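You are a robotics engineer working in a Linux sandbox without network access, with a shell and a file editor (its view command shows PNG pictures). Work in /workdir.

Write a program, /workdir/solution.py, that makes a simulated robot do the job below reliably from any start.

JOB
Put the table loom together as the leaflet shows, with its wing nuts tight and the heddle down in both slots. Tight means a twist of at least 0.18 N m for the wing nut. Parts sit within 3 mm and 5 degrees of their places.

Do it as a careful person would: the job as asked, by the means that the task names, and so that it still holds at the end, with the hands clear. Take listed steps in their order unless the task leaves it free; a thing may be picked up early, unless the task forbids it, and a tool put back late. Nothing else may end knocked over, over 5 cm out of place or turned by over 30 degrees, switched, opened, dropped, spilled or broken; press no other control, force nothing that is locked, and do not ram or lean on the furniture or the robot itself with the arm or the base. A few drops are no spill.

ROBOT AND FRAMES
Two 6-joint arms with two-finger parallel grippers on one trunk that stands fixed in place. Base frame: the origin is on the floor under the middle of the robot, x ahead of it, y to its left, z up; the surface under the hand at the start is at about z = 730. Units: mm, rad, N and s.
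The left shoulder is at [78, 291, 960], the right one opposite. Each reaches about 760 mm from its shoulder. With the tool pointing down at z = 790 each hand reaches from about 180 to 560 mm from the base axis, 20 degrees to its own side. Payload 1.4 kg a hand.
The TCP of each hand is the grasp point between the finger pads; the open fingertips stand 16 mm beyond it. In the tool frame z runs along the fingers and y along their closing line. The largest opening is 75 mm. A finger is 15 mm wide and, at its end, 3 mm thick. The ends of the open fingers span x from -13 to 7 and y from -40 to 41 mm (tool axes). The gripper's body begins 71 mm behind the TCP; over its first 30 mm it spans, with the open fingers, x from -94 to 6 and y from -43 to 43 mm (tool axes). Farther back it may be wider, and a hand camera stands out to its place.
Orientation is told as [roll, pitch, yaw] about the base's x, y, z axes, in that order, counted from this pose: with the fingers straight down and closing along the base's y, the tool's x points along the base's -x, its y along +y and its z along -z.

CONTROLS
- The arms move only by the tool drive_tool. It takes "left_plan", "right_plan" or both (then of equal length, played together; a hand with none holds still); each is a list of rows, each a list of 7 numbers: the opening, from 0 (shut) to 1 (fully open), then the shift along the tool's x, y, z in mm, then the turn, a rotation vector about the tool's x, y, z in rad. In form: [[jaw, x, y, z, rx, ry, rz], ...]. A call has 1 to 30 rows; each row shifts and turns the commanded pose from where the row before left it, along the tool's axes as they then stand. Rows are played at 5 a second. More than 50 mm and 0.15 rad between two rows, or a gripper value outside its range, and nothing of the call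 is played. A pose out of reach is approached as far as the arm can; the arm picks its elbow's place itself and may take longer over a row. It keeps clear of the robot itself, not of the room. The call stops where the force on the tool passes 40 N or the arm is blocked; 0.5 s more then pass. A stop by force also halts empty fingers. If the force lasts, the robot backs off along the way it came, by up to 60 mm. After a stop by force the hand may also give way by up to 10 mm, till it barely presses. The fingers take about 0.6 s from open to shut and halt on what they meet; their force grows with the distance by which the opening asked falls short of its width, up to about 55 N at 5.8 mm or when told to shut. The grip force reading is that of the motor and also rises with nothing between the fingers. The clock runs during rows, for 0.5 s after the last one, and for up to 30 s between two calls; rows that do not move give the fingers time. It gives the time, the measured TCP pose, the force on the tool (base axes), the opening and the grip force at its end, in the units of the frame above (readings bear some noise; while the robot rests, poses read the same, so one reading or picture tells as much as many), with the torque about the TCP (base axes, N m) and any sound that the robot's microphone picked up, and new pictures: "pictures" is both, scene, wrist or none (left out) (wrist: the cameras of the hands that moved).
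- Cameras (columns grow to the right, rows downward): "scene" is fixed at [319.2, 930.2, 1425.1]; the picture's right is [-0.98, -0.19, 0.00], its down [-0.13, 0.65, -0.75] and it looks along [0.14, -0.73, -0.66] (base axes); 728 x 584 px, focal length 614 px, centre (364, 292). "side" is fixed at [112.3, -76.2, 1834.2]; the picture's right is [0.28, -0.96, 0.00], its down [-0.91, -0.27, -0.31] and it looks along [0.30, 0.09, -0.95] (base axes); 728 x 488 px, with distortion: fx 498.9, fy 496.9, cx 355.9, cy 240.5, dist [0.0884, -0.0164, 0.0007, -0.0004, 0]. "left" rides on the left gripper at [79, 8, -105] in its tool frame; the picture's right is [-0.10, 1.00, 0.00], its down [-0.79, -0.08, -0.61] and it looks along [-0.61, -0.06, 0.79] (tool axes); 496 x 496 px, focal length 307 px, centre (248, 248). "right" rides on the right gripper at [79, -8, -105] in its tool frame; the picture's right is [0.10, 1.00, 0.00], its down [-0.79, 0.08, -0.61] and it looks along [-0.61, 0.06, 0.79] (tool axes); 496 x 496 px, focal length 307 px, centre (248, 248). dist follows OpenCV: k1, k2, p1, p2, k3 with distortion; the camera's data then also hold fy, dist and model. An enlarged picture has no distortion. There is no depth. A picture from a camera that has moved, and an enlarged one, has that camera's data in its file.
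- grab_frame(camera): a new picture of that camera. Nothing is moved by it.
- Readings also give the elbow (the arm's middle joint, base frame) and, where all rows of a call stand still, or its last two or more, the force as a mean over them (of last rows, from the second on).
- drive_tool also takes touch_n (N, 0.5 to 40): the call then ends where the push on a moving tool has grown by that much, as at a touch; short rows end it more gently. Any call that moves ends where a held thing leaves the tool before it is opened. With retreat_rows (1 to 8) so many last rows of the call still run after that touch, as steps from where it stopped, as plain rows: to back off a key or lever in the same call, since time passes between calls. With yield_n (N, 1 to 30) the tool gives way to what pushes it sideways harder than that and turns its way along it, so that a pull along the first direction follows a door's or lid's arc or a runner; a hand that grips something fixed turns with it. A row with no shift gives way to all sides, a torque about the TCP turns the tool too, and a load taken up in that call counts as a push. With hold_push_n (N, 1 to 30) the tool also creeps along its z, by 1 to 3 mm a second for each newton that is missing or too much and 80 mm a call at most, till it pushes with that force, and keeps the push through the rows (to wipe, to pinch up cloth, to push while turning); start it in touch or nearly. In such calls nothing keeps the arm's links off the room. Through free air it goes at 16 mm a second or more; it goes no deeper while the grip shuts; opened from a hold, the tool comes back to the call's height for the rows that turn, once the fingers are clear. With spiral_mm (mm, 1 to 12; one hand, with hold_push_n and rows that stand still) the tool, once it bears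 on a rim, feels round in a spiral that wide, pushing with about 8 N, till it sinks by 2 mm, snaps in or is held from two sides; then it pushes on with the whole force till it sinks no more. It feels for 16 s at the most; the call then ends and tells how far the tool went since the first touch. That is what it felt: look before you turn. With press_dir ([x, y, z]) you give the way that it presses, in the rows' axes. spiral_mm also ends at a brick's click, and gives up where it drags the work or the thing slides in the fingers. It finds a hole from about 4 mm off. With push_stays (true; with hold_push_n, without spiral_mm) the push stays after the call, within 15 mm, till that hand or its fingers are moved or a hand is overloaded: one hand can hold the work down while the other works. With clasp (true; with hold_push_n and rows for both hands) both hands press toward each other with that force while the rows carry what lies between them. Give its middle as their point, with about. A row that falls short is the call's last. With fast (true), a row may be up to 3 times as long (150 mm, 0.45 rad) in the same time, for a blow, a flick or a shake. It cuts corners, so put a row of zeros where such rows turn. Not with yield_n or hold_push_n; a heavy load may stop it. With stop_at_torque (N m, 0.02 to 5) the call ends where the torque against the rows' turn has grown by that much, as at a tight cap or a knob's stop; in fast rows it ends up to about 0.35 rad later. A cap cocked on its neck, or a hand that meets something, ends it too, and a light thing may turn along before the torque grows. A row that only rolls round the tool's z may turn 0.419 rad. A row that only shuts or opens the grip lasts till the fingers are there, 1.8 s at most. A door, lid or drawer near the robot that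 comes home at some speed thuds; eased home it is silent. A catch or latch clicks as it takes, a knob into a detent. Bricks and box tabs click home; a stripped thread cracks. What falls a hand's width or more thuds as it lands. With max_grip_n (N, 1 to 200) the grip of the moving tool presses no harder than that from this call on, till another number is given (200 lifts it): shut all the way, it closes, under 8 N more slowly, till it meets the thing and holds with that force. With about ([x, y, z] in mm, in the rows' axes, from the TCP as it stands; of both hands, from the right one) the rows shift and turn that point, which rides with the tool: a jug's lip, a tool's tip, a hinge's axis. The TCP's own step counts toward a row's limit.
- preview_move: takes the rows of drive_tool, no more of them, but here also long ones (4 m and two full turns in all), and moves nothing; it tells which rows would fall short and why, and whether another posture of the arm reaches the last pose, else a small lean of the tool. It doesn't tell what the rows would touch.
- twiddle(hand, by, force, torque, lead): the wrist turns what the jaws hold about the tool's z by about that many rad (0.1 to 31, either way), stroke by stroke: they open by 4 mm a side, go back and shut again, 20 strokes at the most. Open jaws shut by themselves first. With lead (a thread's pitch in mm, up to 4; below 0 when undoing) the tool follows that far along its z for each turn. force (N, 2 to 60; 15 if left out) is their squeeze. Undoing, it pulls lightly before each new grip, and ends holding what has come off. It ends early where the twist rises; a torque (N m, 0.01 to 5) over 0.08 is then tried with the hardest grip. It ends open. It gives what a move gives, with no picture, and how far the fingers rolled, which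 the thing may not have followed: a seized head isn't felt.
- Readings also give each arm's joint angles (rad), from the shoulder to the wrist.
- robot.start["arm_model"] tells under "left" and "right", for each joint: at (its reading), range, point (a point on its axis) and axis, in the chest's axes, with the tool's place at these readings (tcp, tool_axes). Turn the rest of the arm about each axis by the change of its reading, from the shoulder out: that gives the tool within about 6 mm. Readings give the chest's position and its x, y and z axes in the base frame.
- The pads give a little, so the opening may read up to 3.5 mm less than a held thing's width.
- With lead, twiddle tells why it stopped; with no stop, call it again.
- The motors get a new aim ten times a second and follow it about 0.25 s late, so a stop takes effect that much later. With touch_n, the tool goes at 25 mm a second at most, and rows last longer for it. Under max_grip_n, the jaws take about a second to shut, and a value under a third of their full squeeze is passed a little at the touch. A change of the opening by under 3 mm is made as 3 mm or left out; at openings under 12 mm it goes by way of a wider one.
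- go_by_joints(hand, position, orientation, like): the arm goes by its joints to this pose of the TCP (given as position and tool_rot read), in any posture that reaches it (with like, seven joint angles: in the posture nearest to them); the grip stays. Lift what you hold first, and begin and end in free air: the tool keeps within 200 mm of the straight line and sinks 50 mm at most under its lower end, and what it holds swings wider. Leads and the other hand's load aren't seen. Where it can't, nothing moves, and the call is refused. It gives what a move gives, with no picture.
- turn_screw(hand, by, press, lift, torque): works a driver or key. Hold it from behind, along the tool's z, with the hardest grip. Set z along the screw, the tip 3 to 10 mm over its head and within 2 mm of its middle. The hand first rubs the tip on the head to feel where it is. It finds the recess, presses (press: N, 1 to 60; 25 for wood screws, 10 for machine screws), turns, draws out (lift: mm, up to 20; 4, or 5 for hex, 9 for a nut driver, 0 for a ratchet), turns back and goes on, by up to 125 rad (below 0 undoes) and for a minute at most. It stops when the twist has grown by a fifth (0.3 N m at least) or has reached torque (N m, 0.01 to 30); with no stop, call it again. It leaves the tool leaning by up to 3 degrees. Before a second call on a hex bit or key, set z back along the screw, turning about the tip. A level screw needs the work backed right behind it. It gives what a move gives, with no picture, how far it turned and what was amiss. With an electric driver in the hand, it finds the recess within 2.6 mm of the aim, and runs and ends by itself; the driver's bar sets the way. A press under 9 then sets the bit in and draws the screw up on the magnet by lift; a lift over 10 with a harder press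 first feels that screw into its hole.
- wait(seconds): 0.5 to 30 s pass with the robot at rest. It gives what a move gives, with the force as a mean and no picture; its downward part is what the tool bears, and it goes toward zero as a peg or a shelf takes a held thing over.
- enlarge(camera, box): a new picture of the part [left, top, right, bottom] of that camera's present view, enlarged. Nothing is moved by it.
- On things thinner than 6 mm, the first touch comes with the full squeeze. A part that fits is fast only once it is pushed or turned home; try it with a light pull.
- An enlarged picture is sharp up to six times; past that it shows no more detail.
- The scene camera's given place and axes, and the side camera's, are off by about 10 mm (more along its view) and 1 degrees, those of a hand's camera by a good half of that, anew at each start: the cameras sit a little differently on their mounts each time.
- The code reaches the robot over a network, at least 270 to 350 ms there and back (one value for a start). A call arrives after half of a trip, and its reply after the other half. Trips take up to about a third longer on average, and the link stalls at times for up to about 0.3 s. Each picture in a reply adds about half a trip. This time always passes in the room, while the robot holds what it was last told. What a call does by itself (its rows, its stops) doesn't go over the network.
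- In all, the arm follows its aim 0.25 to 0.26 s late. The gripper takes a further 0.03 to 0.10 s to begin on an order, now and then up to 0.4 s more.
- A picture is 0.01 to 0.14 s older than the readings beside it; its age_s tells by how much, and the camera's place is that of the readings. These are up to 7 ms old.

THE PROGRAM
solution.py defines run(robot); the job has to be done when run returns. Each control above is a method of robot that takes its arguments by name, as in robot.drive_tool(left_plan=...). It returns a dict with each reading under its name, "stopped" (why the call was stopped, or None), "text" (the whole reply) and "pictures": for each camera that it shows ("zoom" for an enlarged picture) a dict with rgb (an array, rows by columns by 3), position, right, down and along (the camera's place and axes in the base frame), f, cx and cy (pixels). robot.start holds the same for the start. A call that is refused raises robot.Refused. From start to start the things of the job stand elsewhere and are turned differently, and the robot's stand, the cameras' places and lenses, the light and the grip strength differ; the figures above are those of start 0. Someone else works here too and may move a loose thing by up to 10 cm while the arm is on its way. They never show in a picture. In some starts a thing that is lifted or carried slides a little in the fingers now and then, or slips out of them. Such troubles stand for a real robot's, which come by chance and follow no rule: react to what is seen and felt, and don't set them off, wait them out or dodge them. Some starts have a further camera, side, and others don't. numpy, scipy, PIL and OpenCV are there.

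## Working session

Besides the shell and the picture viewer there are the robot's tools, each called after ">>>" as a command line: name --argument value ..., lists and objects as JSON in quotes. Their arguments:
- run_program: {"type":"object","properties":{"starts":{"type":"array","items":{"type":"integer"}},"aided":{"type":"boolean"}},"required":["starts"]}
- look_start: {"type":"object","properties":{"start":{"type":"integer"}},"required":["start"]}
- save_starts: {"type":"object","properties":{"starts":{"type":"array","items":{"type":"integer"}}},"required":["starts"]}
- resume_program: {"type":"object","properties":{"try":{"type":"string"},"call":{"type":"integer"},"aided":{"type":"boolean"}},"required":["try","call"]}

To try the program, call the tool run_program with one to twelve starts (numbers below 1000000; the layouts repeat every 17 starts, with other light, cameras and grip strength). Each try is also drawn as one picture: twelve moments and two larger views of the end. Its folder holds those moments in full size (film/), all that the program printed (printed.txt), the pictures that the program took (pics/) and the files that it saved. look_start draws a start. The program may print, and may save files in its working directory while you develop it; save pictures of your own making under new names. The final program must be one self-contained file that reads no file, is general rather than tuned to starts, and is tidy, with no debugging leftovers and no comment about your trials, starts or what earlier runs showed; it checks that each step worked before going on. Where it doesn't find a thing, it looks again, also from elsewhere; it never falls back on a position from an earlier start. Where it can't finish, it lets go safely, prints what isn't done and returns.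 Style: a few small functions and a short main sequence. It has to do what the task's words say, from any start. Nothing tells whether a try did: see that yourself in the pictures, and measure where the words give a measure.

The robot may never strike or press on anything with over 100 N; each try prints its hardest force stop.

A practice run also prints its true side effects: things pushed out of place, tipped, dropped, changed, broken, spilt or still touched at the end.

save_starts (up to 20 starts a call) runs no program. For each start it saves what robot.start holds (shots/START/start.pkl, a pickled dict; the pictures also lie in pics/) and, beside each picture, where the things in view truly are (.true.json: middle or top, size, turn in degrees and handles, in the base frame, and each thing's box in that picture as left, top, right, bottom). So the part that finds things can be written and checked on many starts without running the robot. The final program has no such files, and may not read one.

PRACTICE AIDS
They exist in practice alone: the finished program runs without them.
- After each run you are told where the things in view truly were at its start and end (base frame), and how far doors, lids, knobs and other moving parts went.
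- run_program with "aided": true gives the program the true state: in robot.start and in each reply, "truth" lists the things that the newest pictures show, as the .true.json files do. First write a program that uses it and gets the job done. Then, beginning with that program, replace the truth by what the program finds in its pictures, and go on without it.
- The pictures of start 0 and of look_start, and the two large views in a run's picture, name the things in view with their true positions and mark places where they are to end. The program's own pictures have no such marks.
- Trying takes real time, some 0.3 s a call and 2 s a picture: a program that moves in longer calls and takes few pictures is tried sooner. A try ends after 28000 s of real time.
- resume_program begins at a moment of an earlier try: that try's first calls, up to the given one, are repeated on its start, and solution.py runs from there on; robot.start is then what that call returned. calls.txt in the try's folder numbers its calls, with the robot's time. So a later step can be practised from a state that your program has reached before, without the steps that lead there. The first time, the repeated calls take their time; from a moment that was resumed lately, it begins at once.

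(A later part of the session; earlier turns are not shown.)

```bash
cd /workdir; for s in 6 7; do echo "== $s"; grep -v "show\|inspect\|at grasp\|found\|spare\|lifted" runs/030_start$s/notes.txt | cut -c1-170 | awk '/PLAN rail/{n++} n==1' | head -32; done
```

```text
== 6
PLAN rail left [446. 402.] [467. 130. 762.] 0.3 -1.16 call 230 t 4240.22
TEXT 231 ["left joints allow a turn about the tool's z of: [1.396, -2.793]"]
TEXT 233 ["left joints allow a turn about the tool's z of: [1.396, -2.793]"]
TEXT 235 ["left joints allow a turn about the tool's z of: [1.396, -2.793]"]
gripped 22.9 24.0
TEXT 236 ["left joints allow a turn about the tool's z of: [1.396, -2.793]"]
TEXT 237 ["left joints allow a turn about the tool's z of: [1.396, -2.793]"]
TEXT 238 ["left joints allow a turn about the tool's z of: [2.443, -1.571]"]
   held 0.43 [-2.26  0.63 -0.27 -0.48  1.51  0.62] 22.9
   bed 0.69 [ 0.27 -1.86 -0.15 -0.04  0.01 -0.25]
TEXT 240 ["left joints allow a turn about the tool's z of: [2.443, -1.571]"]
   held 0.49 [ 0.    1.37 -1.82 -1.49  6.74  1.01] 22.9
   bed 0.66 [-2.15  1.22 -0.36 -0.03  0.06  0.28]
stroke rail 0 [-0.19  2.84  0.76 -0.24 -0.28 -0.09] [ 8.46 -5.87] F [2.7, -1.7, 6.9]
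TEXT 242 ["left joints allow a turn about the tool's z of: [2.618, -1.571]"]
   held 0.46 [-0.04  1.61 -3.78 -3.01  9.42  1.19] 22.9
   bed 0.67 [ 1.76 -1.82 -0.02  0.01  0.02 -0.23]
stroke rail 1 [-0.46  3.32  1.21  0.04 -0.    0.15] [ 6.57 -1.23] F [0.8, 0.4, 8.4]
TEXT 244 ["left joints allow a turn about the tool's z of: [2.618, -1.571]"]
   held 0.48 [-1.98  0.48  2.18 -3.06  9.65  0.65] 23.3
   bed 0.74 [ 0.72  0.41 -0.35 -0.03  0.07  0.09]
stroke rail 2 [ 1.73 -0.4   3.38 -0.24 -0.31 -0.08] [-2.22 -2.05] F [4.4, -1.0, 11.1]
home 0 [ 4.6  -1.71 36.41 -0.24 -0.06  0.46] F [4.4, -1.0, 11.1] None
TEXT 246 ["left joints allow a turn about the tool's z of: [2.618, -1.571]"]
home 1 [ 4.74 -2.03 35.92 -0.6  -0.88  0.37] F [1.3, 0.6, 20.6] None
TEXT 247 ["left joints allow a turn about the tool's z of: [2.618, -1.571]"]
TEXT 248 ["left joints allow a turn about the tool's z of: [2.618, -1.571]"]
HALT stopped in row 8 (left hand): the force on the tool changed by as much as was asked; the commanded pose now lies on the row's line, as far along as the tool got []
home 2 [ 4.5  -1.37 37.12 -0.6  -0.65  0.48] F [1.0, -0.1, 0.9] stopped in row 8 (left hand): the force on the tool changed by as much as was asked; the commanded pose no
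TEXT 249 ["left joints allow a turn about the tool's z of: [2.618, -1.571]"]
TEXT 250 ["left joints allow a turn about the tool's z of: [2.618, -1.571]"]
HALT stopped in row 7 (left hand): the force on the tool changed by as much as was asked; the commanded pose now lies on the row's line, as far along as the tool got []
== 7
PLAN rail left [381. 263.] [389. 177. 762.] 0.3 -1.19 call 205 t 4192.26
TEXT 206 ["right joints allow a turn about the tool's z of: [3.142, -1.047]"]
TEXT 207 ["right joints allow a turn about the tool's z of: [2.269, -2.094]"]
TEXT 208 ["left joints allow a turn about the tool's z of: [2.094, -2.094]"]
TEXT 210 ["left joints allow a turn about the tool's z of: [2.094, -2.094]"]
TEXT 212 ["left joints allow a turn about the tool's z of: [2.094, -2.094]"]
gripped 23.1 24.0
TEXT 213 ["left joints allow a turn about the tool's z of: [2.094, -2.094]"]
TEXT 214 ["left joints allow a turn about the tool's z of: [2.094, -2.094]"]
TEXT 215 ["left joints allow a turn about the tool's z of: [2.269, -1.745]"]
   held 0.58 [-1.6  -0.31  4.16 -0.7   2.82 -0.5 ] 23.1
   bed 0.69 [ 2.46  0.72 -0.24 -0.07  0.01 -0.47]
TEXT 217 ["left joints allow a turn about the tool's z of: [2.269, -1.92]"]
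   held 0.58 [-1.74 -0.28  4.04 -1.02  3.91 -0.41] 23.1
   bed 0.66 [-1.43  2.38 -0.22 -0.04  0.01  0.21]
stroke rail 0 [-1.8   2.72 -2.49 -0.19 -0.15 -0.25] [-1.49 -4.2 ] F [0.2, -0.3, 6.1]
TEXT 219 ["left joints allow a turn about the tool's z of: [2.269, -1.92]"]
   held 0.56 [-1.73 -0.26  3.99 -1.03  2.86 -0.37] 23.1
   bed 0.67 [ 1.88 -0.92 -0.17 -0.03  0.01 -0.29]
stroke rail 1 [ 0.52  0.72 -6.42 -0.43 -0.05  0.68] [-7.52 -4.33] F [-0.2, -1.1, 4.7]
TEXT 221 ["left joints allow a turn about the tool's z of: [2.269, -1.92]"]
   held 0.61 [-1.76 -0.27  4.12 -1.16  2.87 -0.42] 23.1
   bed 0.67 [ 0.11 -0.1  -0.13 -0.03  0.01 -0.03]
stroke rail 2 [-1.53  1.22 -3.65 -0.38  0.18 -0.49] [-3.5  -4.07] F [2.1, 0.1, 6.1]
TEXT 223 ["left joints allow a turn about the tool's z of: [2.269, -1.92]"]
   held 0.57 [-1.74 -0.22  4.06 -1.35  3.1  -0.43] 23.1
   bed 0.66 [ 0.04 -0.92  0.02 -0.02 -0.01  0.01]
stroke rail 3 [  0.33  -0.49 -13.78  -0.18   0.16   0.15] [-13.24 -14.37] F [-0.3, 0.5, 0.6]
home 0 [ 0.25 -0.4  34.69  0.01  0.39  0.12] F [-0.3, 0.5, 0.6] None
TEXT 225 ["left joints allow a turn about the tool's z of: [2.269, -1.92]"]
home 1 [ 0.15 -0.76  1.05 -0.15 -0.11  0.17] F [1.4, 0.4, 3.4] None
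TEXT 226 ["left joints allow a turn about the tool's z of: [2.269, -1.92]"]
```

```bash
cd /workdir; wc -l src/*.py dev/*.py; ls runs | tail -20; cat build.sh
```

```text
    86 src/a_base.py
    13 src/a_debug.py
    94 src/b_shape.py
    48 src/b_tparts.py
   143 src/c_vision.py
    62 src/d_chain.py
   106 src/e_arm.py
    61 src/f_calib.py
   105 src/g_find.py
   193 src/h_bench.py
   143 src/i_plan.py
   201 src/j_work.py
    94 src/k_nuts.py
   105 src/l_far.py
    66 src/m_main.py
    10 dev/g1.py
    11 dev/g2.py
    28 dev/g3.py
    13 dev/g4.py
    23 dev/g5.py
    27 dev/g6.py
    39 dev/g7.py
    73 dev/geo.py
    31 dev/h1.py
    24 dev/h10.py
    13 dev/h11.py
    11 dev/h12.py
    19 dev/h2.py
    12 dev/h3.py
    21 dev/h4.py
    26 dev/h5.py
    36 dev/h6.py
     5 dev/h7.py
     9 dev/h8.py
    13 dev/h9.py
    17 dev/k1.py
    20 dev/k2.py
    14 dev/k3.py
    14 dev/k4.py
    24 dev/k5.py
    10 dev/k6.py
    16 dev/k7.py
    70 dev/kin0.py
    11 dev/layouts.py
    57 dev/lib.py
     3 dev/m1.py
    21 dev/m2.py
    23 dev/m3.py
    15 dev/m4.py
    14 dev/m5.py
    23 dev/m6.py
    26 dev/m7.py
    17 dev/m8.py
    30 dev/m9.py
    15 dev/p1.py
    39 dev/p2.py
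    22 dev/r1.py
     6 dev/r2.py
    13 dev/r3.py
    17 dev/s1.py
     7 dev/s2.py
    32 dev/save.py
    33 dev/t1.py
    50 dev/t2.py
    43 dev/t3.py
    34 dev/t4.py
   144 dev/vis0.py
  2844 total
018_start7
019_start7
020_start7
021_start0
022_start0
023_start0
024_start0
025_start0
026_start0
026_start13
026_start7
027_start7
028_start0
029_start0
030_start0
030_start10
030_start13
030_start2
030_start6
030_start7
#!/bin/bash
# build.sh main_file : sources + a main
cd /workdir; cat src/[a-y]_*.py "$@" > solution.py
```

```bash
cd /workdir; cat src/a_base.py src/a_debug.py src/b_shape.py src/b_tparts.py
```

```text
"""Puts the table loom together.

Both hand cameras find the parts by colour and measure them by fitting their outlines.
Views of the bed calibrate the arms. Each part is then picked, lined up by sight, put
in its place and checked. Units: mm, rad, N. A pose is a 4 x 4 matrix in the base frame.
"""
from functools import cache
from itertools import islice, product

import cv2
import numpy as np
from scipy.optimize import least_squares, linear_sum_assignment
from scipy.spatial import ConvexHull
from scipy.spatial.transform import Rotation

TABLE = 730.0
PI = np.pi
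DOWN = np.diag([-1.0, 1.0, -1.0])


class Trouble(Exception):
    """A step did not work out."""


# ---------------------------------------------------------------- poses

def rot(v):
    return cv2.Rodrigues(np.asarray(v, float))[0]


def rotvec(T):
    return Rotation.from_matrix(T[:3, :3]).as_rotvec()


def frame(p=(0, 0, 0), R=np.eye(3)):
    T = np.eye(4)
    T[:3, :3], T[:3, 3] = R, p
    return T


def shift(x=0.0, y=0.0, z=0.0, yaw=0.0):
    return frame((x, y, z), rot((0, 0, yaw)))


def inv(T):
    return frame(-T[:3, :3].T @ T[:3, 3], T[:3, :3].T)


def apply(T, p):
    return np.asarray(p, float) @ T[:3, :3].T + T[:3, 3]


def twist(d):
    return frame(d[:3], rot(d[3:]))


def untwist(T):
    return np.r_[T[:3, 3], rotvec(T)]


def wrap(angle, period=2 * PI):
    return (angle + period / 2) % period - period / 2


def yaw_of(T):
    return np.arctan2(T[1, 0], T[0, 0])


def norm(v):
    return np.linalg.norm(v, axis=-1)


def tool_pose(p, yaw, tilt=0.0):
    """Fingers down, the camera looking toward yaw; tilt swings the fingers that way too."""
    return frame(p, rot((0, 0, yaw)) @ rot((0, -tilt, 0)) @ DOWN)


def camera_pose(picture):
    axes = np.array([picture["right"], picture["down"], picture["along"]]).T
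    return frame(picture["position"], Rotation.from_matrix(axes).as_matrix())


def between(A, B, t):
    return frame(A[:3, 3] + t * (B[:3, 3] - A[:3, 3]), A[:3, :3] @ rot(t * rotvec(inv(A) @ B)))


import pickle, time  #dbg
np.set_printoptions(precision=2, suppress=True, linewidth=200)  #dbg
NOTES = []  #dbg
def note(*a):  #dbg
    NOTES.append(' '.join(str(np.round(x, 2)) if isinstance(x, (float, np.floating)) else str(x) for x in a))  #dbg
    open('notes.txt', 'a').write(NOTES[-1] + '\n')  #dbg
DEG = np.array([1, 1, 1, 57.3, 57.3, 57.3]); SHOWN = [0]; GRASP = [np.eye(4)]  #dbg
def show(view, items, others=(), scale=1):  #dbg
    img = view.rgb.copy()  #dbg
    for k, (shape, T) in enumerate(items):  #dbg
        i, w = outline(view, shape, T, [*(o for o in others if o[0] is not shape), *hand_of(view, shape)])  #dbg
        for u in view.project(apply(T, shape.points[i])): cv2.circle(img, tuple(np.rint(u * 8).astype(int)), 4, [(0, 255, 0), (255, 0, 255), (0, 255, 255)][k % 3], -1, cv2.LINE_AA, 3)  #dbg
    SHOWN[0] += 1; cv2.imwrite(f'show_{SHOWN[0]:03d}.jpg', img[..., ::-1], [1, 93]); note('  show', SHOWN[0])  #dbg
# ---------------------------------------------------------------- shapes

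def box(x, y, z):
    return np.array(list(product(x, y, z)), float)


def prism(outline, axis, span):
    return np.array([np.insert(np.array(p, float), axis, s) for p in outline for s in span])


def lathe(profile, at=(0, 0), sides=16):
    angles = np.arange(sides) * 2 * PI / sides
    return np.array([(at[0] + r * np.cos(a), at[1] + r * np.sin(a), z) for r, z in profile for a in angles])


def peg(at, top):
    return lathe([(3, 1), (3, top - 2.5), (1.9, top)], at, 12)


def solid_edges(corners, step):
    """Face planes of a convex solid and points on its edges: place, direction, two normals, weight."""
    hull, rows = ConvexHull(corners), []
    normals = hull.equations[:, :3]
    for i, (triangle, neighbours) in enumerate(zip(hull.simplices, hull.neighbors)):
        for k, j in enumerate(neighbours):
            if j > i and normals[i] @ normals[j] < 0.9999:
                a, b = corners[np.delete(triangle, k)]
                length = norm(b - a)
                count = max(1, round(length / step))
                rows += [np.r_[a + (b - a) * (t + 0.5) / count, (b - a) / length, normals[i], normals[j],
                               min(1, length / step)] for t in range(count)]
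    return np.unique(hull.equations.round(4), axis=0), np.array(rows)


class Shape:
    """A union of convex solids. Holes add a rim to look for; plain solids only hide and collide."""

    def __init__(self, solids, holes=(), plain=(), step=3.0):
        self.solids, self.makeup = [*solids, *plain], (solids, holes, plain)
        self.planes, edges = zip(*(solid_edges(s, step) for s in self.solids))
        self.skin = np.vstack([e[:, :3] for e in edges])
        self.radius = norm(self.skin).max()
        rows = [self.uncovered(e, k) for k, e in enumerate(edges[:len(solids)])]
        angles = np.arange(16) * PI / 8
        c, s, o = np.cos(angles), np.sin(angles), np.zeros(16)
        rows += [np.c_[x + r * c, y + r * s, z + o, -s, c, o, o, o, o + 1, o, o, o - 1, o + 1] for x, y, z, r in holes]
        self.points, self.along, self.left, self.right, weight = np.split(np.vstack(rows), [3, 6, 9, 12], axis=1)
        self.weight, self.sharp = weight[:, 0], (self.left * self.right).sum(1) < 0.8

    def uncovered(self, e, own):
        for P in self.planes[:own] + self.planes[own + 1:]:
            depth = e[:, :3] @ P[:, :3].T + P[:, 3]
            parallel = np.maximum(e[:, 6:9] @ P[:, :3].T, e[:, 9:12] @ P[:, :3].T) > 0.9
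            flush = ((np.abs(depth) < 0.02) & parallel).any(1)
            e = e[depth.max(1) > np.where(flush, 0.02, -0.02)]
        return e

    def hides(self, eye, points, margin=0.0):
        ray = points - eye
        hit, end = np.zeros(len(points), bool), 1 - 1 / norm(ray)
        for P in self.planes:
            rate = ray @ P[:, :3].T
            t = (margin - P[:, :3] @ eye - P[:, 3]) / np.where(np.abs(rate) < 1e-9, 1e-9, rate)
            enter, leave = np.where(rate < 0, t, 0).max(1), np.where(rate >= 0, t, np.inf).min(1)
            hit |= enter < np.minimum(leave - 1e-3, end)
        return hit

    def distance(self, points, far=30.0):
        """Least distance of the points from this shape, at most far; negative inside."""
        best = far
        for corners, P in zip(self.solids, self.planes):
            near = points[((points > corners.min(0) - best) & (points < corners.max(0) + best)).all(1)]
            if len(near):
                best = min(best, (near @ P[:, :3].T + P[:, 3]).max(1).min())
        return best


def joined(items):
    """One shape made of several, each at its pose."""
    solids, holes, plain = [], [], []
    for shape, T in items:
        solids += [apply(T, s) for s in shape.makeup[0]]
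        holes += [(*apply(T, h[:3]), h[3]) for h in shape.makeup[1]]
        plain += [apply(T, s) for s in shape.makeup[2]]
    return Shape(solids, holes, plain, step=4)


def clearance(a, A, b, B):
    D = inv(A) @ B
    if norm(D[:3, 3]) > a.radius + b.radius + 30:
        return 30.0
    return min(a.distance(apply(D, b.skin)), b.distance(apply(inv(D), a.skin)))


SIDES = (-1, 1)
STAND = 8.0
BOLTS = [(105 * a, 85 * b) for a in SIDES for b in SIDES]
SHAPES = {
    "bed": Shape([box((-129.2, 129.2), (-109.2, 109.2), (0.8, 17.2)), *(peg(at, 79) for at in BOLTS),
                  *(peg((66 * a, -39), 33) for a in SIDES)], step=4),
    "bed top": Shape([box((-129.2, 129.2), (-109.2, 109.2), (16.7, 17.2))], step=4),
    "shuttle": Shape([box((-62.3, 62.3), (-13, 13), (0, 16)), box((-37, 37), (-14, 14), (0, 17)),
                      *(prism([(58 * a, 3 * b), (58 * a, 13 * b), (66 * a, 13 * b), (78 * a, 9.2 * b), (78 * a, 5 * b)],
                              2, (0, 16)) for a in SIDES for b in SIDES)], step=2.5),
    "riser": Shape([lathe([(11.5, 0), (12, 0.5), (12, 13.5), (11.5, 14)], sides=32)], [(0, 0, 13.8, 3.7)], step=2),
    "rail": Shape([box((-100, 100), (-12, 12), (0, 20)), *(peg((16 * a, 0), 32) for a in SIDES)],
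                  [(85 * a, 0, 20, 3.55) for a in SIDES]),
    "beam": Shape([box((-120, 120), (-13, 13), (0, 16))], [(105 * a, 0, 16, 3.55) for a in SIDES],
                  [box((-68, 68), (-3, 3), (15, 23))]),
    "nut": Shape([lathe([(7.5, 0), (6.6, 9.8)], sides=24),
                  *(prism([(5 * a, 0.9), (11.9 * a, 3.2), (16.5 * a, 11.1), (15.4 * a, 18), (10.6 * a, 18),
                           (5.5 * a, 9.5)], 1, (-1.66, 1.66)) for a in SIDES)], [(0, 0, 9.8, 3.3)], step=1.2),
    "block": Shape([box((-25, 25), (-11, 11), (0, 28)),
                    *(prism([(4.6 * a, 27), (25 * a, 27), (25 * a, 28), (20 * a, 42), (7 * a, 42), (4.6 * a, 39)],
                            1, (-11, 11)) for a in SIDES)], step=2),
    "heddle": Shape([box((-116, 116), (-4, 4), (55, 68)), box((-81, 81), (-3, 3), (0, 9.5)),
                     *(box((80.5 * a, 88.7 * a), (-3, 3), (0, 56)) for a in SIDES)],
                    plain=[box((-81, 81), (-1, 1), (1, 56))]),
    "stand": Shape([box((-80, 80), (-22, 22), (0, 8))], plain=[box((-70, 70), (-17, 17), (7, 26))]),
}


@cache
def hand_shape(gap, with_camera=False):
    """The gripper in its tool frame: two fingers, their racks and the body."""
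    tip = [(5.8, 0, 14.7), (5.5, 2.9, 14.7), (-4.9, 0, 14.7), (-4.9, 2.9, 14.7), (-17.3, 0, 0.9)]
    waist = [(6.9, 0.4, -12.9), (6.4, 7.4, -12.9), (-27.8, 0.4, -12.9), (-23.8, 5.9, -12.9)]
    root = [(9.2, 1.5, -46.1), (7.3, 20.4, -46.1), (-53.8, 1.5, -46.1), (-45.8, 16.3, -46.1)]
    heel = [(10, 1.5, -58), (8, 23, -58), (-60, 1.5, -58), (-60, 23, -58)]
    parts = [[np.array([(x, s * (gap / 2 + y), z) for x, y, z in part]) for s in SIDES]
             for part in (tip + waist, waist + root, root + heel)]
    wide = max(45, gap / 2 + 30)
    body = [box((-94, 8), (-wide, wide), (-101, -57)), box((-80, -8), (-36, 36), (-200, -100))]
    camera = [prism([(91, -101), (72, -116), (105, -119), (86, -134)], 1, (-22, 22)), box((-9, 85), (-14, 14), (-134, -118))]
    return Shape(parts[0] + parts[1], plain=parts[2] + body + camera * with_camera, step=2.5)


def hand_of(view, shape):
    hand = hand_shape(round(view.gap))
    return [] if shape is hand else [(hand, view.tool, 1.0)]
```

```bash
cd /workdir; cat src/c_vision.py src/d_chain.py
```

```text
# ---------------------------------------------------------------- fitting outlines

COLOURS = {  # mean and spread of redness, yellowness and brightness
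    "table": ((0, 0, -0.2), (0.02, 0.025, 0.25)),
    "black": ((-0.01, -0.025, -1.3), (0.025, 0.03, 0.27)),
    "floor": ((0.02, 0.18, -0.7), (0.025, 0.06, 0.3)),
    "pale": ((0.12, 0.23, -0.1), (0.03, 0.05, 0.28)),
    "wood": ((0.23, 0.36, -0.35), (0.035, 0.05, 0.28)),
    "red": ((0.44, 0.3, -0.55), (0.055, 0.07, 0.3)),
    "brown": ((0.23, 0.15, -1.05), (0.055, 0.055, 0.27)),
    "brass": ((0.21, 0.67, -0.5), (0.05, 0.16, 0.3)),
    "teal": ((-0.45, -0.06, -0.65), (0.11, 0.04, 0.3)),
}


class View:
    """A picture from a hand camera, with the joint angles and finger gap it was taken at."""

    def __init__(self, arm, picture):
        self.arm, self.q, self.gap = arm, arm.q, arm.gap
        self.rgb, self.f = picture["rgb"], picture["f"]
        self.centre = np.array([picture["cx"], picture["cy"]]) - 0.5
        self.size = np.array(self.rgb.shape[1::-1])
        image = cv2.GaussianBlur(self.rgb.astype(np.float32), (0, 0), 0.9)
        self.level = cv2.GaussianBlur(image.mean(2), (0, 0), 2.5) + 12
        self.gx = cv2.Sobel(image, cv2.CV_32F, 1, 0, scale=0.125)
        self.gy = cv2.Sobel(image, cv2.CV_32F, 0, 1, scale=0.125)
        self.shares = None
        self.update()

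    def update(self):
        self.tool = self.arm.pose(self.q)
        self.pose = self.tool @ self.arm.mount()

    def project(self, points):
        c = apply(inv(self.pose), points)
        return c[..., :2] / np.maximum(c[..., 2:], 1e-3) * self.f + self.centre

    def tint(self):
        """Per pixel: redness, yellowness and brightness, as logarithms and against the table's white."""
        image = np.log(cv2.GaussianBlur(self.rgb.astype(np.float32), (0, 0), 0.8) + 10) - self.arm.white
        bright = image.max(2)
        return np.dstack([image[..., 0] - image[..., 1], image[..., 1] - image[..., 2],
                          bright - np.percentile(bright, 90)]).astype(np.float32)

    def share(self, colours):
        """Per pixel: the chance that it has one of these colours."""
        if self.shares is None:
            tint = self.tint()
            odds = {name: (1 + (((tint - np.float32(mean)) / np.float32(sd)) ** 2).sum(2) / 8) ** -6 / np.prod(sd)
                    for name, (mean, sd) in COLOURS.items()}
            total = sum(odds.values())
            self.shares = {name: (o / total).astype(np.float32) for name, o in odds.items()}
        return sum(self.shares[name] for name in colours.split())

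    def clear(self):
        """A coarse mask of the pixels that the gripper does not hide."""
        u = (np.stack(np.meshgrid(*[np.arange(64)] * 2), 2).reshape(-1, 2) + 0.5) * self.size / 64
        mount = self.arm.mount()
        far = apply(mount, np.c_[(u - self.centre) / self.f, np.ones(len(u))] * 300)
        hidden = hand_shape(round(self.gap)).hides(mount[:3, 3], far, 2.0)
        return cv2.resize(np.float32(~hidden).reshape(64, 64), self.size)


def outline(view, shape, T, others, rim_only=False):
    """Indices and weights of a shape's edge points that the view shows."""
    eye = apply(inv(T), view.pose[:3, 3])
    a, b = (((eye - shape.points) * n).sum(1) > 0 for n in (shape.left, shape.right))
    u = view.project(apply(T, shape.points))
    shown = (a != b) | (a & shape.sharp & (not rim_only))
    i = np.flatnonzero(shown & (u > 3).all(1) & (u < view.size - 4).all(1))
    i = i[~shape.hides(eye, shape.points[i])]
    for other, X, margin in others:
        i = i[~other.hides(apply(inv(X), view.pose[:3, 3]), apply(inv(X) @ T, shape.points[i]), margin)]
    return i, (shape.weight * np.where(a != b, 1.0, 0.5))[i]


def linearise(view, shape, T, i, pivot):
    """Pixels and outward normals of edge points, and how they move with a twist about the pivot."""
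    p = apply(T, shape.points[i])
    u = view.project(p)
    along = view.project(p + 0.1 * shape.along[i] @ T[:3, :3].T) - u
    out = view.project(p + 0.1 * (shape.left + shape.right)[i] @ T[:3, :3].T) - u
    n = along[:, ::-1] * (-1, 1) / (norm(along)[:, None] + 1e-12)
    n[(n * out).sum(1) < 0] *= -1
    local, steps = apply(inv(pivot), p), np.diag([1e-2] * 3 + [1e-4] * 3)
    J = [((view.project(apply(pivot @ twist(e), local)) - u) * n).sum(1) / e.sum() for e in steps]
    return u, n, np.array(J).T


def scan(image, u, n, s):
    return cv2.remap(image, (u[:, None] + s[:, None] * n[:, None]).astype(np.float32), None,
                     cv2.INTER_CUBIC, borderMode=cv2.BORDER_REPLICATE)


def find_edges(view, u, n, reach):
    """Offset and strength of the best brightness edge across each point."""
    s = np.arange(-int(2.5 * reach) - 2, int(2.5 * reach) + 3)
    gx, gy, level = (scan(image, u, n, s) for image in (view.gx, view.gy, view.level))
    nx, ny = n[:, 0, None, None], n[:, 1, None, None]
    g, across = norm(gx * nx + gy * ny), norm(gy * nx - gx * ny)
    a, b, c = g[:, :-2], g[:, 1:-1], g[:, 2:]
    offset = s[1:-1] + 0.5 * (a - c) / np.minimum(a - 2 * b + c, -1e-6)
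    strength = np.maximum(b - across[:, 1:-1], 0) / np.maximum(level[:, 1:-1], 12) * ((b >= a) & (b > c))
    w = strength ** 2 / (strength ** 2 + 0.04 ** 2)
    best = np.arange(len(u)), (w * np.sqrt(strength) / (1 + (offset / reach) ** 2)).argmax(1)
    return np.where(w[best] > 0, offset[best], 0), w[best]


def find_border(share, u, n, reach):
    """Offset and strength of the place where a colour ends, going outward across each point."""
    width = max(2, int(reach / 3))
    s = np.arange(-int(2 * reach) - width, int(2 * reach) + width + 1)
    total = scan(share, u, n, s).cumsum(1)
    fall = (2 * total[:, width:-width] - total[:, :-2 * width] - total[:, 2 * width:]) / width
    offset = s[width:-width] + 0.5
    best = (fall / (1 + (offset / (2 * reach)) ** 2)).argmax(1)
    return offset[best], np.clip(fall[np.arange(len(u)), best], 0, 1)


def fit(views, shape, start, spread, pivot=None, others=(), reaches=(4, 3, 2, 1.5, 1.2, 1), colour=None):
    """Moves a shape onto its edges, or onto the border of its colour, in the views.

    spread says how far it may shift and turn about the pivot. Gives the pose, the share of
    the outline that was found, and the information matrix.
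    """
    pivot, T = start if pivot is None else pivot, start
    for step, reach in enumerate(reaches):
        if step % 3 == 0:
            shown = [outline(v, shape, T, [*others, *hand_of(v, shape)], colour is not None) for v in views]
        H = np.diag(np.asarray(spread, float) ** -2)
        pull, found, total = -H @ untwist(inv(pivot) @ T @ inv(start) @ pivot), 0, 10
        for view, (i, weight) in zip(views, shown):
            if len(i):
                u, n, J = linearise(view, shape, T, i, pivot)
                offset, w = find_border(view.share(colour), u, n, reach) if colour else find_edges(view, u, n, reach)
                w = w * weight / (1 + (offset / reach) ** 2) ** 2
                H, pull = H + (J.T * w) @ J / reach ** 2, pull + (J.T * w) @ offset / reach ** 2
                found, total = found + w.sum(), total + weight.sum()
        T = pivot @ twist(np.linalg.solve(H, pull)) @ inv(pivot) @ T
    return T, found / total, H


# ---------------------------------------------------------------- arms

class Chain:
    """An arm's kinematics: base yaw, three pitch joints, wrist yaw and roll."""
    JOINTS = [0, 1, 3, 4, 5, 6]
    AXES = np.eye(3)[[2, 1, 1, 1, 0, 2]]
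    ZERO = np.array([0, 0, 0, 0, PI / 2, 0])

    def __init__(self, start, side):
        model = start["arm_model"][side]
        chest = frame(start["chest position"], np.array(start["chest axes"]).T)
        self.low, self.high = np.array(model["range"])[self.JOINTS].T
        self.links, T = [], np.eye(4)
        sense = model["axis"][0][2]
        angles = (np.array(model["at"])[self.JOINTS] - self.ZERO) * (sense, 1, 1, 1, sense, sense)
        used = [(1, 1, 1), (1, 0, 1), (0, 0, 1), (1, 0, 1), (0, 0, 1), (0, 0, 0)]
        for point, axis, angle, mask in zip(np.array(model["point"])[self.JOINTS], self.AXES, angles, used):
            self.links.append(apply(inv(T), point) * mask)
            T = T @ frame(self.links[-1], rot(axis * angle))
        self.tool = frame(apply(inv(T), model["tcp"]))
        self.chest, self.foot = chest, apply(chest, self.links[0])

    def frames(self, q):
        out = [self.chest]
        for link, axis, angle in zip(self.links, self.AXES, q - self.ZERO):
            out.append(out[-1] @ frame(link, rot(axis * angle)))
        return out[1:]

    def fk(self, q):
        return self.frames(q)[-1] @ self.tool

    def ik(self, X):
        """Joint angles for a pose; beyond the reach the elbow comes out straight."""
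        W = inv(self.chest) @ X @ inv(self.tool)
        x, y, z = W[:3, 3] - self.links[0]
        base = np.arctan2(y, x)
        R = rot((0, 0, -base)) @ W[:3, :3]
        pitch = np.arctan2(R[0, 2], R[2, 2]) % (2 * PI)
        r = np.hypot(x, y) - self.links[1][0] - self.links[4][2] * np.sin(pitch)
        z -= self.links[1][2] + self.links[4][2] * np.cos(pitch)
        upper, fore = norm(self.links[2]), norm(self.links[3])
        bend = np.arccos(np.clip((r * r + z * z - upper ** 2 - fore ** 2) / (2 * upper * fore), -1, 1))
        shoulder = np.arctan2(r, z) - np.arctan2(fore * np.sin(bend), upper + fore * np.cos(bend))
        elbow = bend + self.straight()
        return np.array([base, shoulder, elbow, pitch - shoulder - elbow,
                         PI / 2 - np.arcsin(R[1, 2]), np.arctan2(R[1, 0], R[1, 1])])

    def straight(self):
        return np.arctan2(-self.links[3][0], self.links[3][2])

    def slack(self, q):
        """How far the joints are from their limits and the elbow from straight."""
        return min((q - self.low).min(), (self.high - q).min(), (q[2] - self.straight() - 0.2) / 2)

    def levers(self, q):
        """The lever of the hand's weight about each joint, in units of 100 mm."""
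        frames = self.frames(q)
        centre = apply(frames[-1], self.tool[:3, 3] * (0, 0, 0.4))
        arms = [(F[:3, :3] @ axis, centre - F[:3, 3]) for F, axis in zip(frames, self.AXES)]
        return np.array([a[1] * d[0] - a[0] * d[1] for a, d in arms]) / 100
```

```bash
cd /workdir; cat src/e_arm.py src/f_calib.py src/g_find.py
```

```text
class Arm:
    """An arm with its camera. Poses are true ones: the calibrated errors are allowed for."""
    FRICTION = np.array([3.5, 11, 8, 6, 3, 6]) * 1e-3
    SPREAD = np.r_[[0.015] * 3, [0.05] * 3, [0.003] * 3, 13, 4, 4, 3, 3, 6, [0.007] * 3]
    GUARD = np.array([(x, y * s, z, r) for s in SIDES for x, y, z, r in  # balls that the robot keeps off itself
                      [(-6, 42, -7, 17), (-5, 46, -53, 25), (-83, 51, -56, 21), (-2, 46, -76, 25),
                       (110, 12, -118, 0), (-42, 0, -137, 47), (-33, 0, -192, 39)]])

    def __init__(self, robot, side):
        self.robot, self.side, self.chain = robot, side, Chain(robot.start, side)
        self.errors = np.zeros(18)  # joint offsets, flex of the pitch joints, foot, camera mount
        self.jaw, self.lead, self.white = 1.0, np.zeros(6), np.zeros(3)
        self.read(robot.start)
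        self.optics = robot.start["pictures"][side]
        self.lens = inv(self.chain.fk(self.q)) @ camera_pose(self.optics)
        self.anchor()

    def read(self, reply):
        R = Rotation.from_euler("xyz", reply[self.side + "_tool_rot"]).as_matrix() @ DOWN
        self.q = self.chain.ik(frame(reply[self.side + "_position"], R))
        self.reply, self.gap = reply, reply[self.side + "_finger_gap"]

    def anchor(self):
        """Takes the present reading as the goal."""
        self.goal, self.command = self.q, self.chain.fk(self.q)

    def trim(self):
        """After a move through free air: takes up most of the lasting error between command and reading."""
        self.command = between(self.command, self.chain.fk(self.q + self.lead), 0.6)

    def slip(self, q):
        return self.errors[:6] + np.r_[0, self.errors[6:9], 0, 0] * self.chain.levers(q)

    def pose(self, q=None):
        q = self.q if q is None else q
        return frame(self.errors[9:12]) @ self.chain.fk(q + self.slip(q))

    def mount(self):
        return self.lens @ twist(self.errors[12:])

    def joints(self, X):
        q = self.chain.ik(frame(-self.errors[9:12]) @ X)
        return q - self.slip(q)

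    def slack(self, X):
        """How far a pose is from the limits of the joints and of the reach."""
        q = self.chain.ik(frame(-self.errors[9:12]) @ X)
        return min(self.chain.slack(q - self.errors[:6]), q[2] - self.chain.straight() - 0.1)

    def leeway(self, X):
        """How far the robot reckons the hand to be from its shelf and from this arm's foot."""
        if X[0, 3] > 400:
            return 100.0
        c = apply(self.chain.fk(self.joints(X)), self.GUARD[:, :3])
        gaps = np.array([(c[:, 0] - 156, c[:, 2] - 863), (norm(c[:, :2] - self.chain.foot[:2]) - 60, c[:, 2] - 1025)])
        return (np.hypot(*np.maximum(gaps, 0).swapaxes(0, 1)) + np.minimum(gaps.max(1), 0) - self.GUARD[:, 3]).min()

    def row(self, q):
        moving = np.abs(q - self.goal) > 4e-4
        self.lead = np.where(moving, np.sign(q - self.goal) * self.FRICTION, self.lead)
        last, self.command, self.goal = self.command, self.chain.fk(q + self.lead), q
        return [float(v) for v in (self.jaw, *untwist(inv(last) @ self.command))]

    def follow(self, path, rest=1, swing=0.105, **options):
        """Drives through joint goals, leading each joint by its friction. True if not stopped."""
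        rows = []
        for q in [*path, *[path[-1]] * rest]:
            start, step = self.goal, inv(self.chain.fk(self.goal)) @ self.chain.fk(q)
            way = 300 * abs(q[0] - start[0]) + norm(step[:3, 3])
            count = int(max(way / 320, np.abs(q - start).max(), norm(rotvec(step))) / swing) + 1
            rows += [self.row(start + (q - start) * (i + 1) / count) for i in range(count)]
        return all(self.drive(rows[i:i + 30], **options) for i in range(0, len(rows), 30))

    def drive(self, rows, **options):
        self.read(self.robot.drive_tool(**{self.side + "_plan": rows}, **options))
        if self.reply["stopped"] or "out of reach" in self.reply["text"]:
            note("HALT", self.reply["stopped"], [l for l in self.reply["text"].split("\n") if "reach" in l])  #dbg
            self.anchor()
            return False
        return True

    def straight(self, start, end, step=10.0):
        count = int(max(norm(end[:3, 3] - start[:3, 3]) / step, norm(rotvec(inv(start) @ end)) / 0.1)) + 1
        return [self.joints(between(start, end, (i + 1) / count)) for i in range(count)]

    def move(self, X, step=10.0, **options):
        """Goes to a pose along a straight line, step mm in a row."""
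        return self.follow(self.straight(self.pose(self.goal), X, step), **options)

    def miss(self):
        """The way from where the tool is to its goal."""
        return (self.pose(self.goal) - self.pose())[:3, 3]

    def grip(self, width, force=200):
        self.jaw = float(np.clip(width / 75, 0, 1))
        self.follow([self.goal], rest=3, max_grip_n=force)

    def snap(self, box=None):
        if box is None:
            picture = self.robot.grab_frame(camera=self.side)["pictures"][self.side]
        else:
            picture = self.robot.enlarge(camera=self.side, box=[int(v) for v in box])["pictures"]["zoom"]
        self.q = self.chain.ik(camera_pose(picture) @ inv(self.lens))
        return picture


# ---------------------------------------------------------------- calibration

def white_of(views):
    """The camera's colour cast, from the commonest tint among the bright pixels."""
    pixels = np.log(np.vstack([v.rgb[:200:3, ::3].reshape(-1, 3) for v in views]) + 10.0)
    pixels = pixels[(pixels.min(1) > np.log(90)) & (pixels.max(1) < np.log(260))]
    pixels -= pixels.mean(1, keepdims=True)
    white = np.zeros(3)
    for radius in (0.16, 0.1, 0.06, 0.04):
        white = np.median(pixels[norm(pixels - white) < radius], axis=0)
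    return white


def sight(view, T, H, noise):
    """A measured camera pose in the frame of the thing seen, and the matrix that weighs its error."""
    covariance = np.linalg.inv(H) + np.diag(np.repeat(noise, 3) ** 2)
    return view, inv(T) @ view.pose, np.linalg.cholesky(np.linalg.inv(covariance)).T


def adjust(arms, bed, bed_sights, hand_sights):
    """Finds the arms' errors and the bed's pose that explain the sights best."""
    def residual(x):
        for arm, errors in zip(arms, x[3:].reshape(2, -1)):
            arm.errors = errors * Arm.SPREAD
        T = shift(x[0], x[1], TABLE, x[2] / 100)
        misses = [W @ untwist(inv(T @ C) @ v.arm.pose(v.q) @ v.arm.mount()) for v, C, W in bed_sights]
        misses += [W @ untwist(inv(C) @ v.arm.mount()) for v, C, W in hand_sights]
        return np.concatenate([x[3:], *(m / (1 + m @ m / 16) ** 0.25 for m in misses)])

    start = np.concatenate([(*bed[:2, 3], 100 * yaw_of(bed)), *(a.errors / Arm.SPREAD for a in arms)])
    x = least_squares(residual, start, method="lm", max_nfev=300, xtol=1e-6, ftol=1e-4).x
    residual(x)
    return shift(x[0], x[1], TABLE, x[2] / 100)


def bed_sights(views, bed):
    spread, sights = [15] * 3 + [0.06] * 3, []
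    for view in views:
        view.update()
        T = fit([view], SHAPES["bed top"], bed, spread, view.pose, (), (30, 24, 18, 12, 8, 6, 4, 3), "pale")[0]
        T, quality, H = fit([view], SHAPES["bed"], T, spread, view.pose, (), (3, 3, 2, 2, 1.5, 1.2, 1, 1))
        if quality > 0.5:
            sights.append(sight(view, T, H, (0.7, 0.002)))
    return sights


def hand_sight(view):
    hand, spread = hand_shape(round(view.gap)), [3, 3, 5, 0.007, 0.007, 0.007]
    T = fit([view], hand, view.tool, spread, view.pose, (), (20, 16, 12, 8, 5, 3), "black")[0]
    T, quality, H = fit([view], hand, T, spread, view.pose)
    return quality, sight(view, T, H, (0.3, 0.003))


def facing(views, bed):
    """The bed's pose, turned so that its red mark and its brass pins are where they belong."""
    def marks(T):
        spots = [("red", (0, -100), 18), ("brass", (66, -39), 26), ("brass", (-66, -39), 26)]
        return sum(overhead(views, colour, apply(T, table_grid(at, (10, 10))), z).sum() for colour, at, z in spots)
    return max(bed, bed @ shift(yaw=PI), key=marks)


# ---------------------------------------------------------------- finding parts

LOOKS = {  # main colours, further colours at the rim, and the heights between which the body lies
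    "bed top": ("pale wood red brown", "", 16, 18), "shuttle": ("red teal", "brown", 6, 16), "riser": ("black", "", 2, 14),
    "rail": ("wood", "pale", 6, 20), "beam": ("red", "brown", 6, 16), "nut": ("brass", "wood", 2, 14),
    "block": ("brown", "red", 8, 34), "heddle": ("wood", "", 56, 68),
}
CELL = 2.5
LYING = (6, 6, 0.1, 0.001, 0.001, 0.25)


def table_grid(centre, half):
    axes = [np.arange(c - h, c + h, CELL) for c, h in zip(centre, half)]
    return np.stack(np.meshgrid(*axes, [0.0], indexing="ij"), 3)[:, :, 0]


GRID = table_grid((510, 80), (370, 640))


def overhead(views, colours, grid, z):
    """How much of these colours the views show at a level, as if seen from straight above."""
    total, weights, points = 0, 0.01, grid + (0, 0, z)
    for view in views:
        u, ray = np.float32(view.project(points)), points - view.pose[:3, 3]
        steep = (ray[..., 2] ** 2 / (ray * ray).sum(2)) ** 3
        weight = cv2.remap(view.clear(), u, None, cv2.INTER_LINEAR) * steep
        total, weights = total + weight * cv2.remap(view.share(colours), u, None, cv2.INTER_LINEAR), weights + weight
    return np.float32(total / weights)


def silhouette(things, grid, margin):
    """The cells of a grid that the things cover from above, grown by a margin."""
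    mask = np.zeros(grid.shape[:2], np.uint8)
    for shape, T, *_ in things:
        for solid in shape.solids:
            corners = np.int32((apply(T, solid) - grid[0, 0])[:, 1::-1] / CELL * 16)
            cv2.fillConvexPoly(mask, cv2.convexHull(corners), 1, shift=4)
    size = 2 * int(margin / CELL) + 1
    return np.float32(cv2.dilate(mask, cv2.getStructuringElement(cv2.MORPH_ELLIPSE, (size, size))))


def footprint(shape, yaw, margin):
    """A shape's silhouette as a filter kernel."""
    half = CELL * int((norm(shape.skin[:, :2]).max() + 20) / CELL)
    return silhouette([(shape, shift(yaw=yaw))], table_grid((1e-3, 1e-3), (half + 1e-3, half + 1e-3)), margin)


def candidates(kind, views, grid, count):
    """The likeliest poses of a kind: its colour within its outline, and none around it."""
    (colours, _, low, high), shape = LOOKS[kind], SHAPES[kind]
    level = TABLE + (STAND if kind == "heddle" else 0)
    own = sum(overhead(views, colours, grid, level + z) for z in (low, high)) / 2
    around = 1 - own if kind in ("heddle", "bed top") else overhead(views, "table", grid, TABLE + high / 2)
    yaws = [0.0] if kind == "riser" else np.arange(0, PI, min(0.26, 7 / shape.radius))
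    scores = []
    for yaw in yaws:
        inside, near, far = (footprint(shape, yaw, margin) for margin in (0, 5, 13))
        scores.append(cv2.filter2D(own, -1, inside / inside.sum(), borderType=cv2.BORDER_CONSTANT)
                      * cv2.filter2D(around, -1, (far - near) / (far - near).sum(), borderType=cv2.BORDER_CONSTANT))
    score, turn, found = np.max(scores, 0), np.argmax(scores, 0), []
    while len(found) < count and score.max() > 0.08:
        at = np.unravel_index(score.argmax(), score.shape)
        found.append((shift(*grid[at][:2], level, yaws[turn[at]]), score[at]))
        local = np.abs(apply(inv(found[-1][0]), grid)[..., :2])
        score[(local < np.abs(shape.skin[:, :2]).max(0) + 12).all(2)] = 0
    return found


def best_views(views, kind, T, count):
    def worth(view):
        ray = T[:3, 3] - view.pose[:3, 3]
        return outline(view, SHAPES[kind], T, ())[1].sum() * ray[2] ** 2 / norm(ray) ** 3
    return sorted(views, key=worth, reverse=True)[:count]


def match(kind, views, T, others=()):
    """Fits a lying part that is roughly at T. Gives the pose and how well colour and edges agree."""
    shape, colours, results = SHAPES[kind], " ".join(LOOKS[kind][:2]), []
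    for yaw in np.arange(4) * PI / 4 if kind in ("nut", "block") else [0]:
        X = T @ shift(yaw=yaw)
        if kind == "heddle":
            X, agree, _ = fit(views, shape, X, LYING[:5] + (0.05,), others=others, reaches=(8, 6, 4, 3, 2, 2))
        else:
            X, agree, _ = fit(views, shape, X, LYING, others=others, reaches=(8, 6, 4, 3, 3, 2), colour=colours)
        results.append((agree, X))
    agree, X = max(results, key=lambda r: r[0])
    X, quality, _ = fit(views, shape, X, LYING, others=others, reaches=(3, 2, 2))
    return X, np.sqrt(agree * quality)


def find(kind, views, count, taken):
    """Up to count parts of a kind that lie clear of the things already known, the surest first."""
    scored, found = [], []
    for T, score in candidates(kind, views, GRID, count + 4) if count else []:
        X, quality = match(kind, best_views(views, kind, T, 3), T)
        scored.append((quality ** 0.7 * score ** 0.3, X))
    for quality, X in sorted(scored, key=lambda r: -r[0]):
        others = [*taken, *((SHAPES[kind], Y) for Y in found)]
        if quality > 0.25 and len(found) < count and all(clearance(SHAPES[kind], X, *o[:2]) > -1 for o in others):
            found.append(X)
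            note("found", kind, X[:2, 3].round(), round(quality, 2))  #dbg
        elif quality > 0.2 and all(clearance(SHAPES[kind], X, *o[:2]) > -1 for o in others): note("spare", kind, X[:2, 3].round(), round(quality, 2))  #dbg
    return found
```

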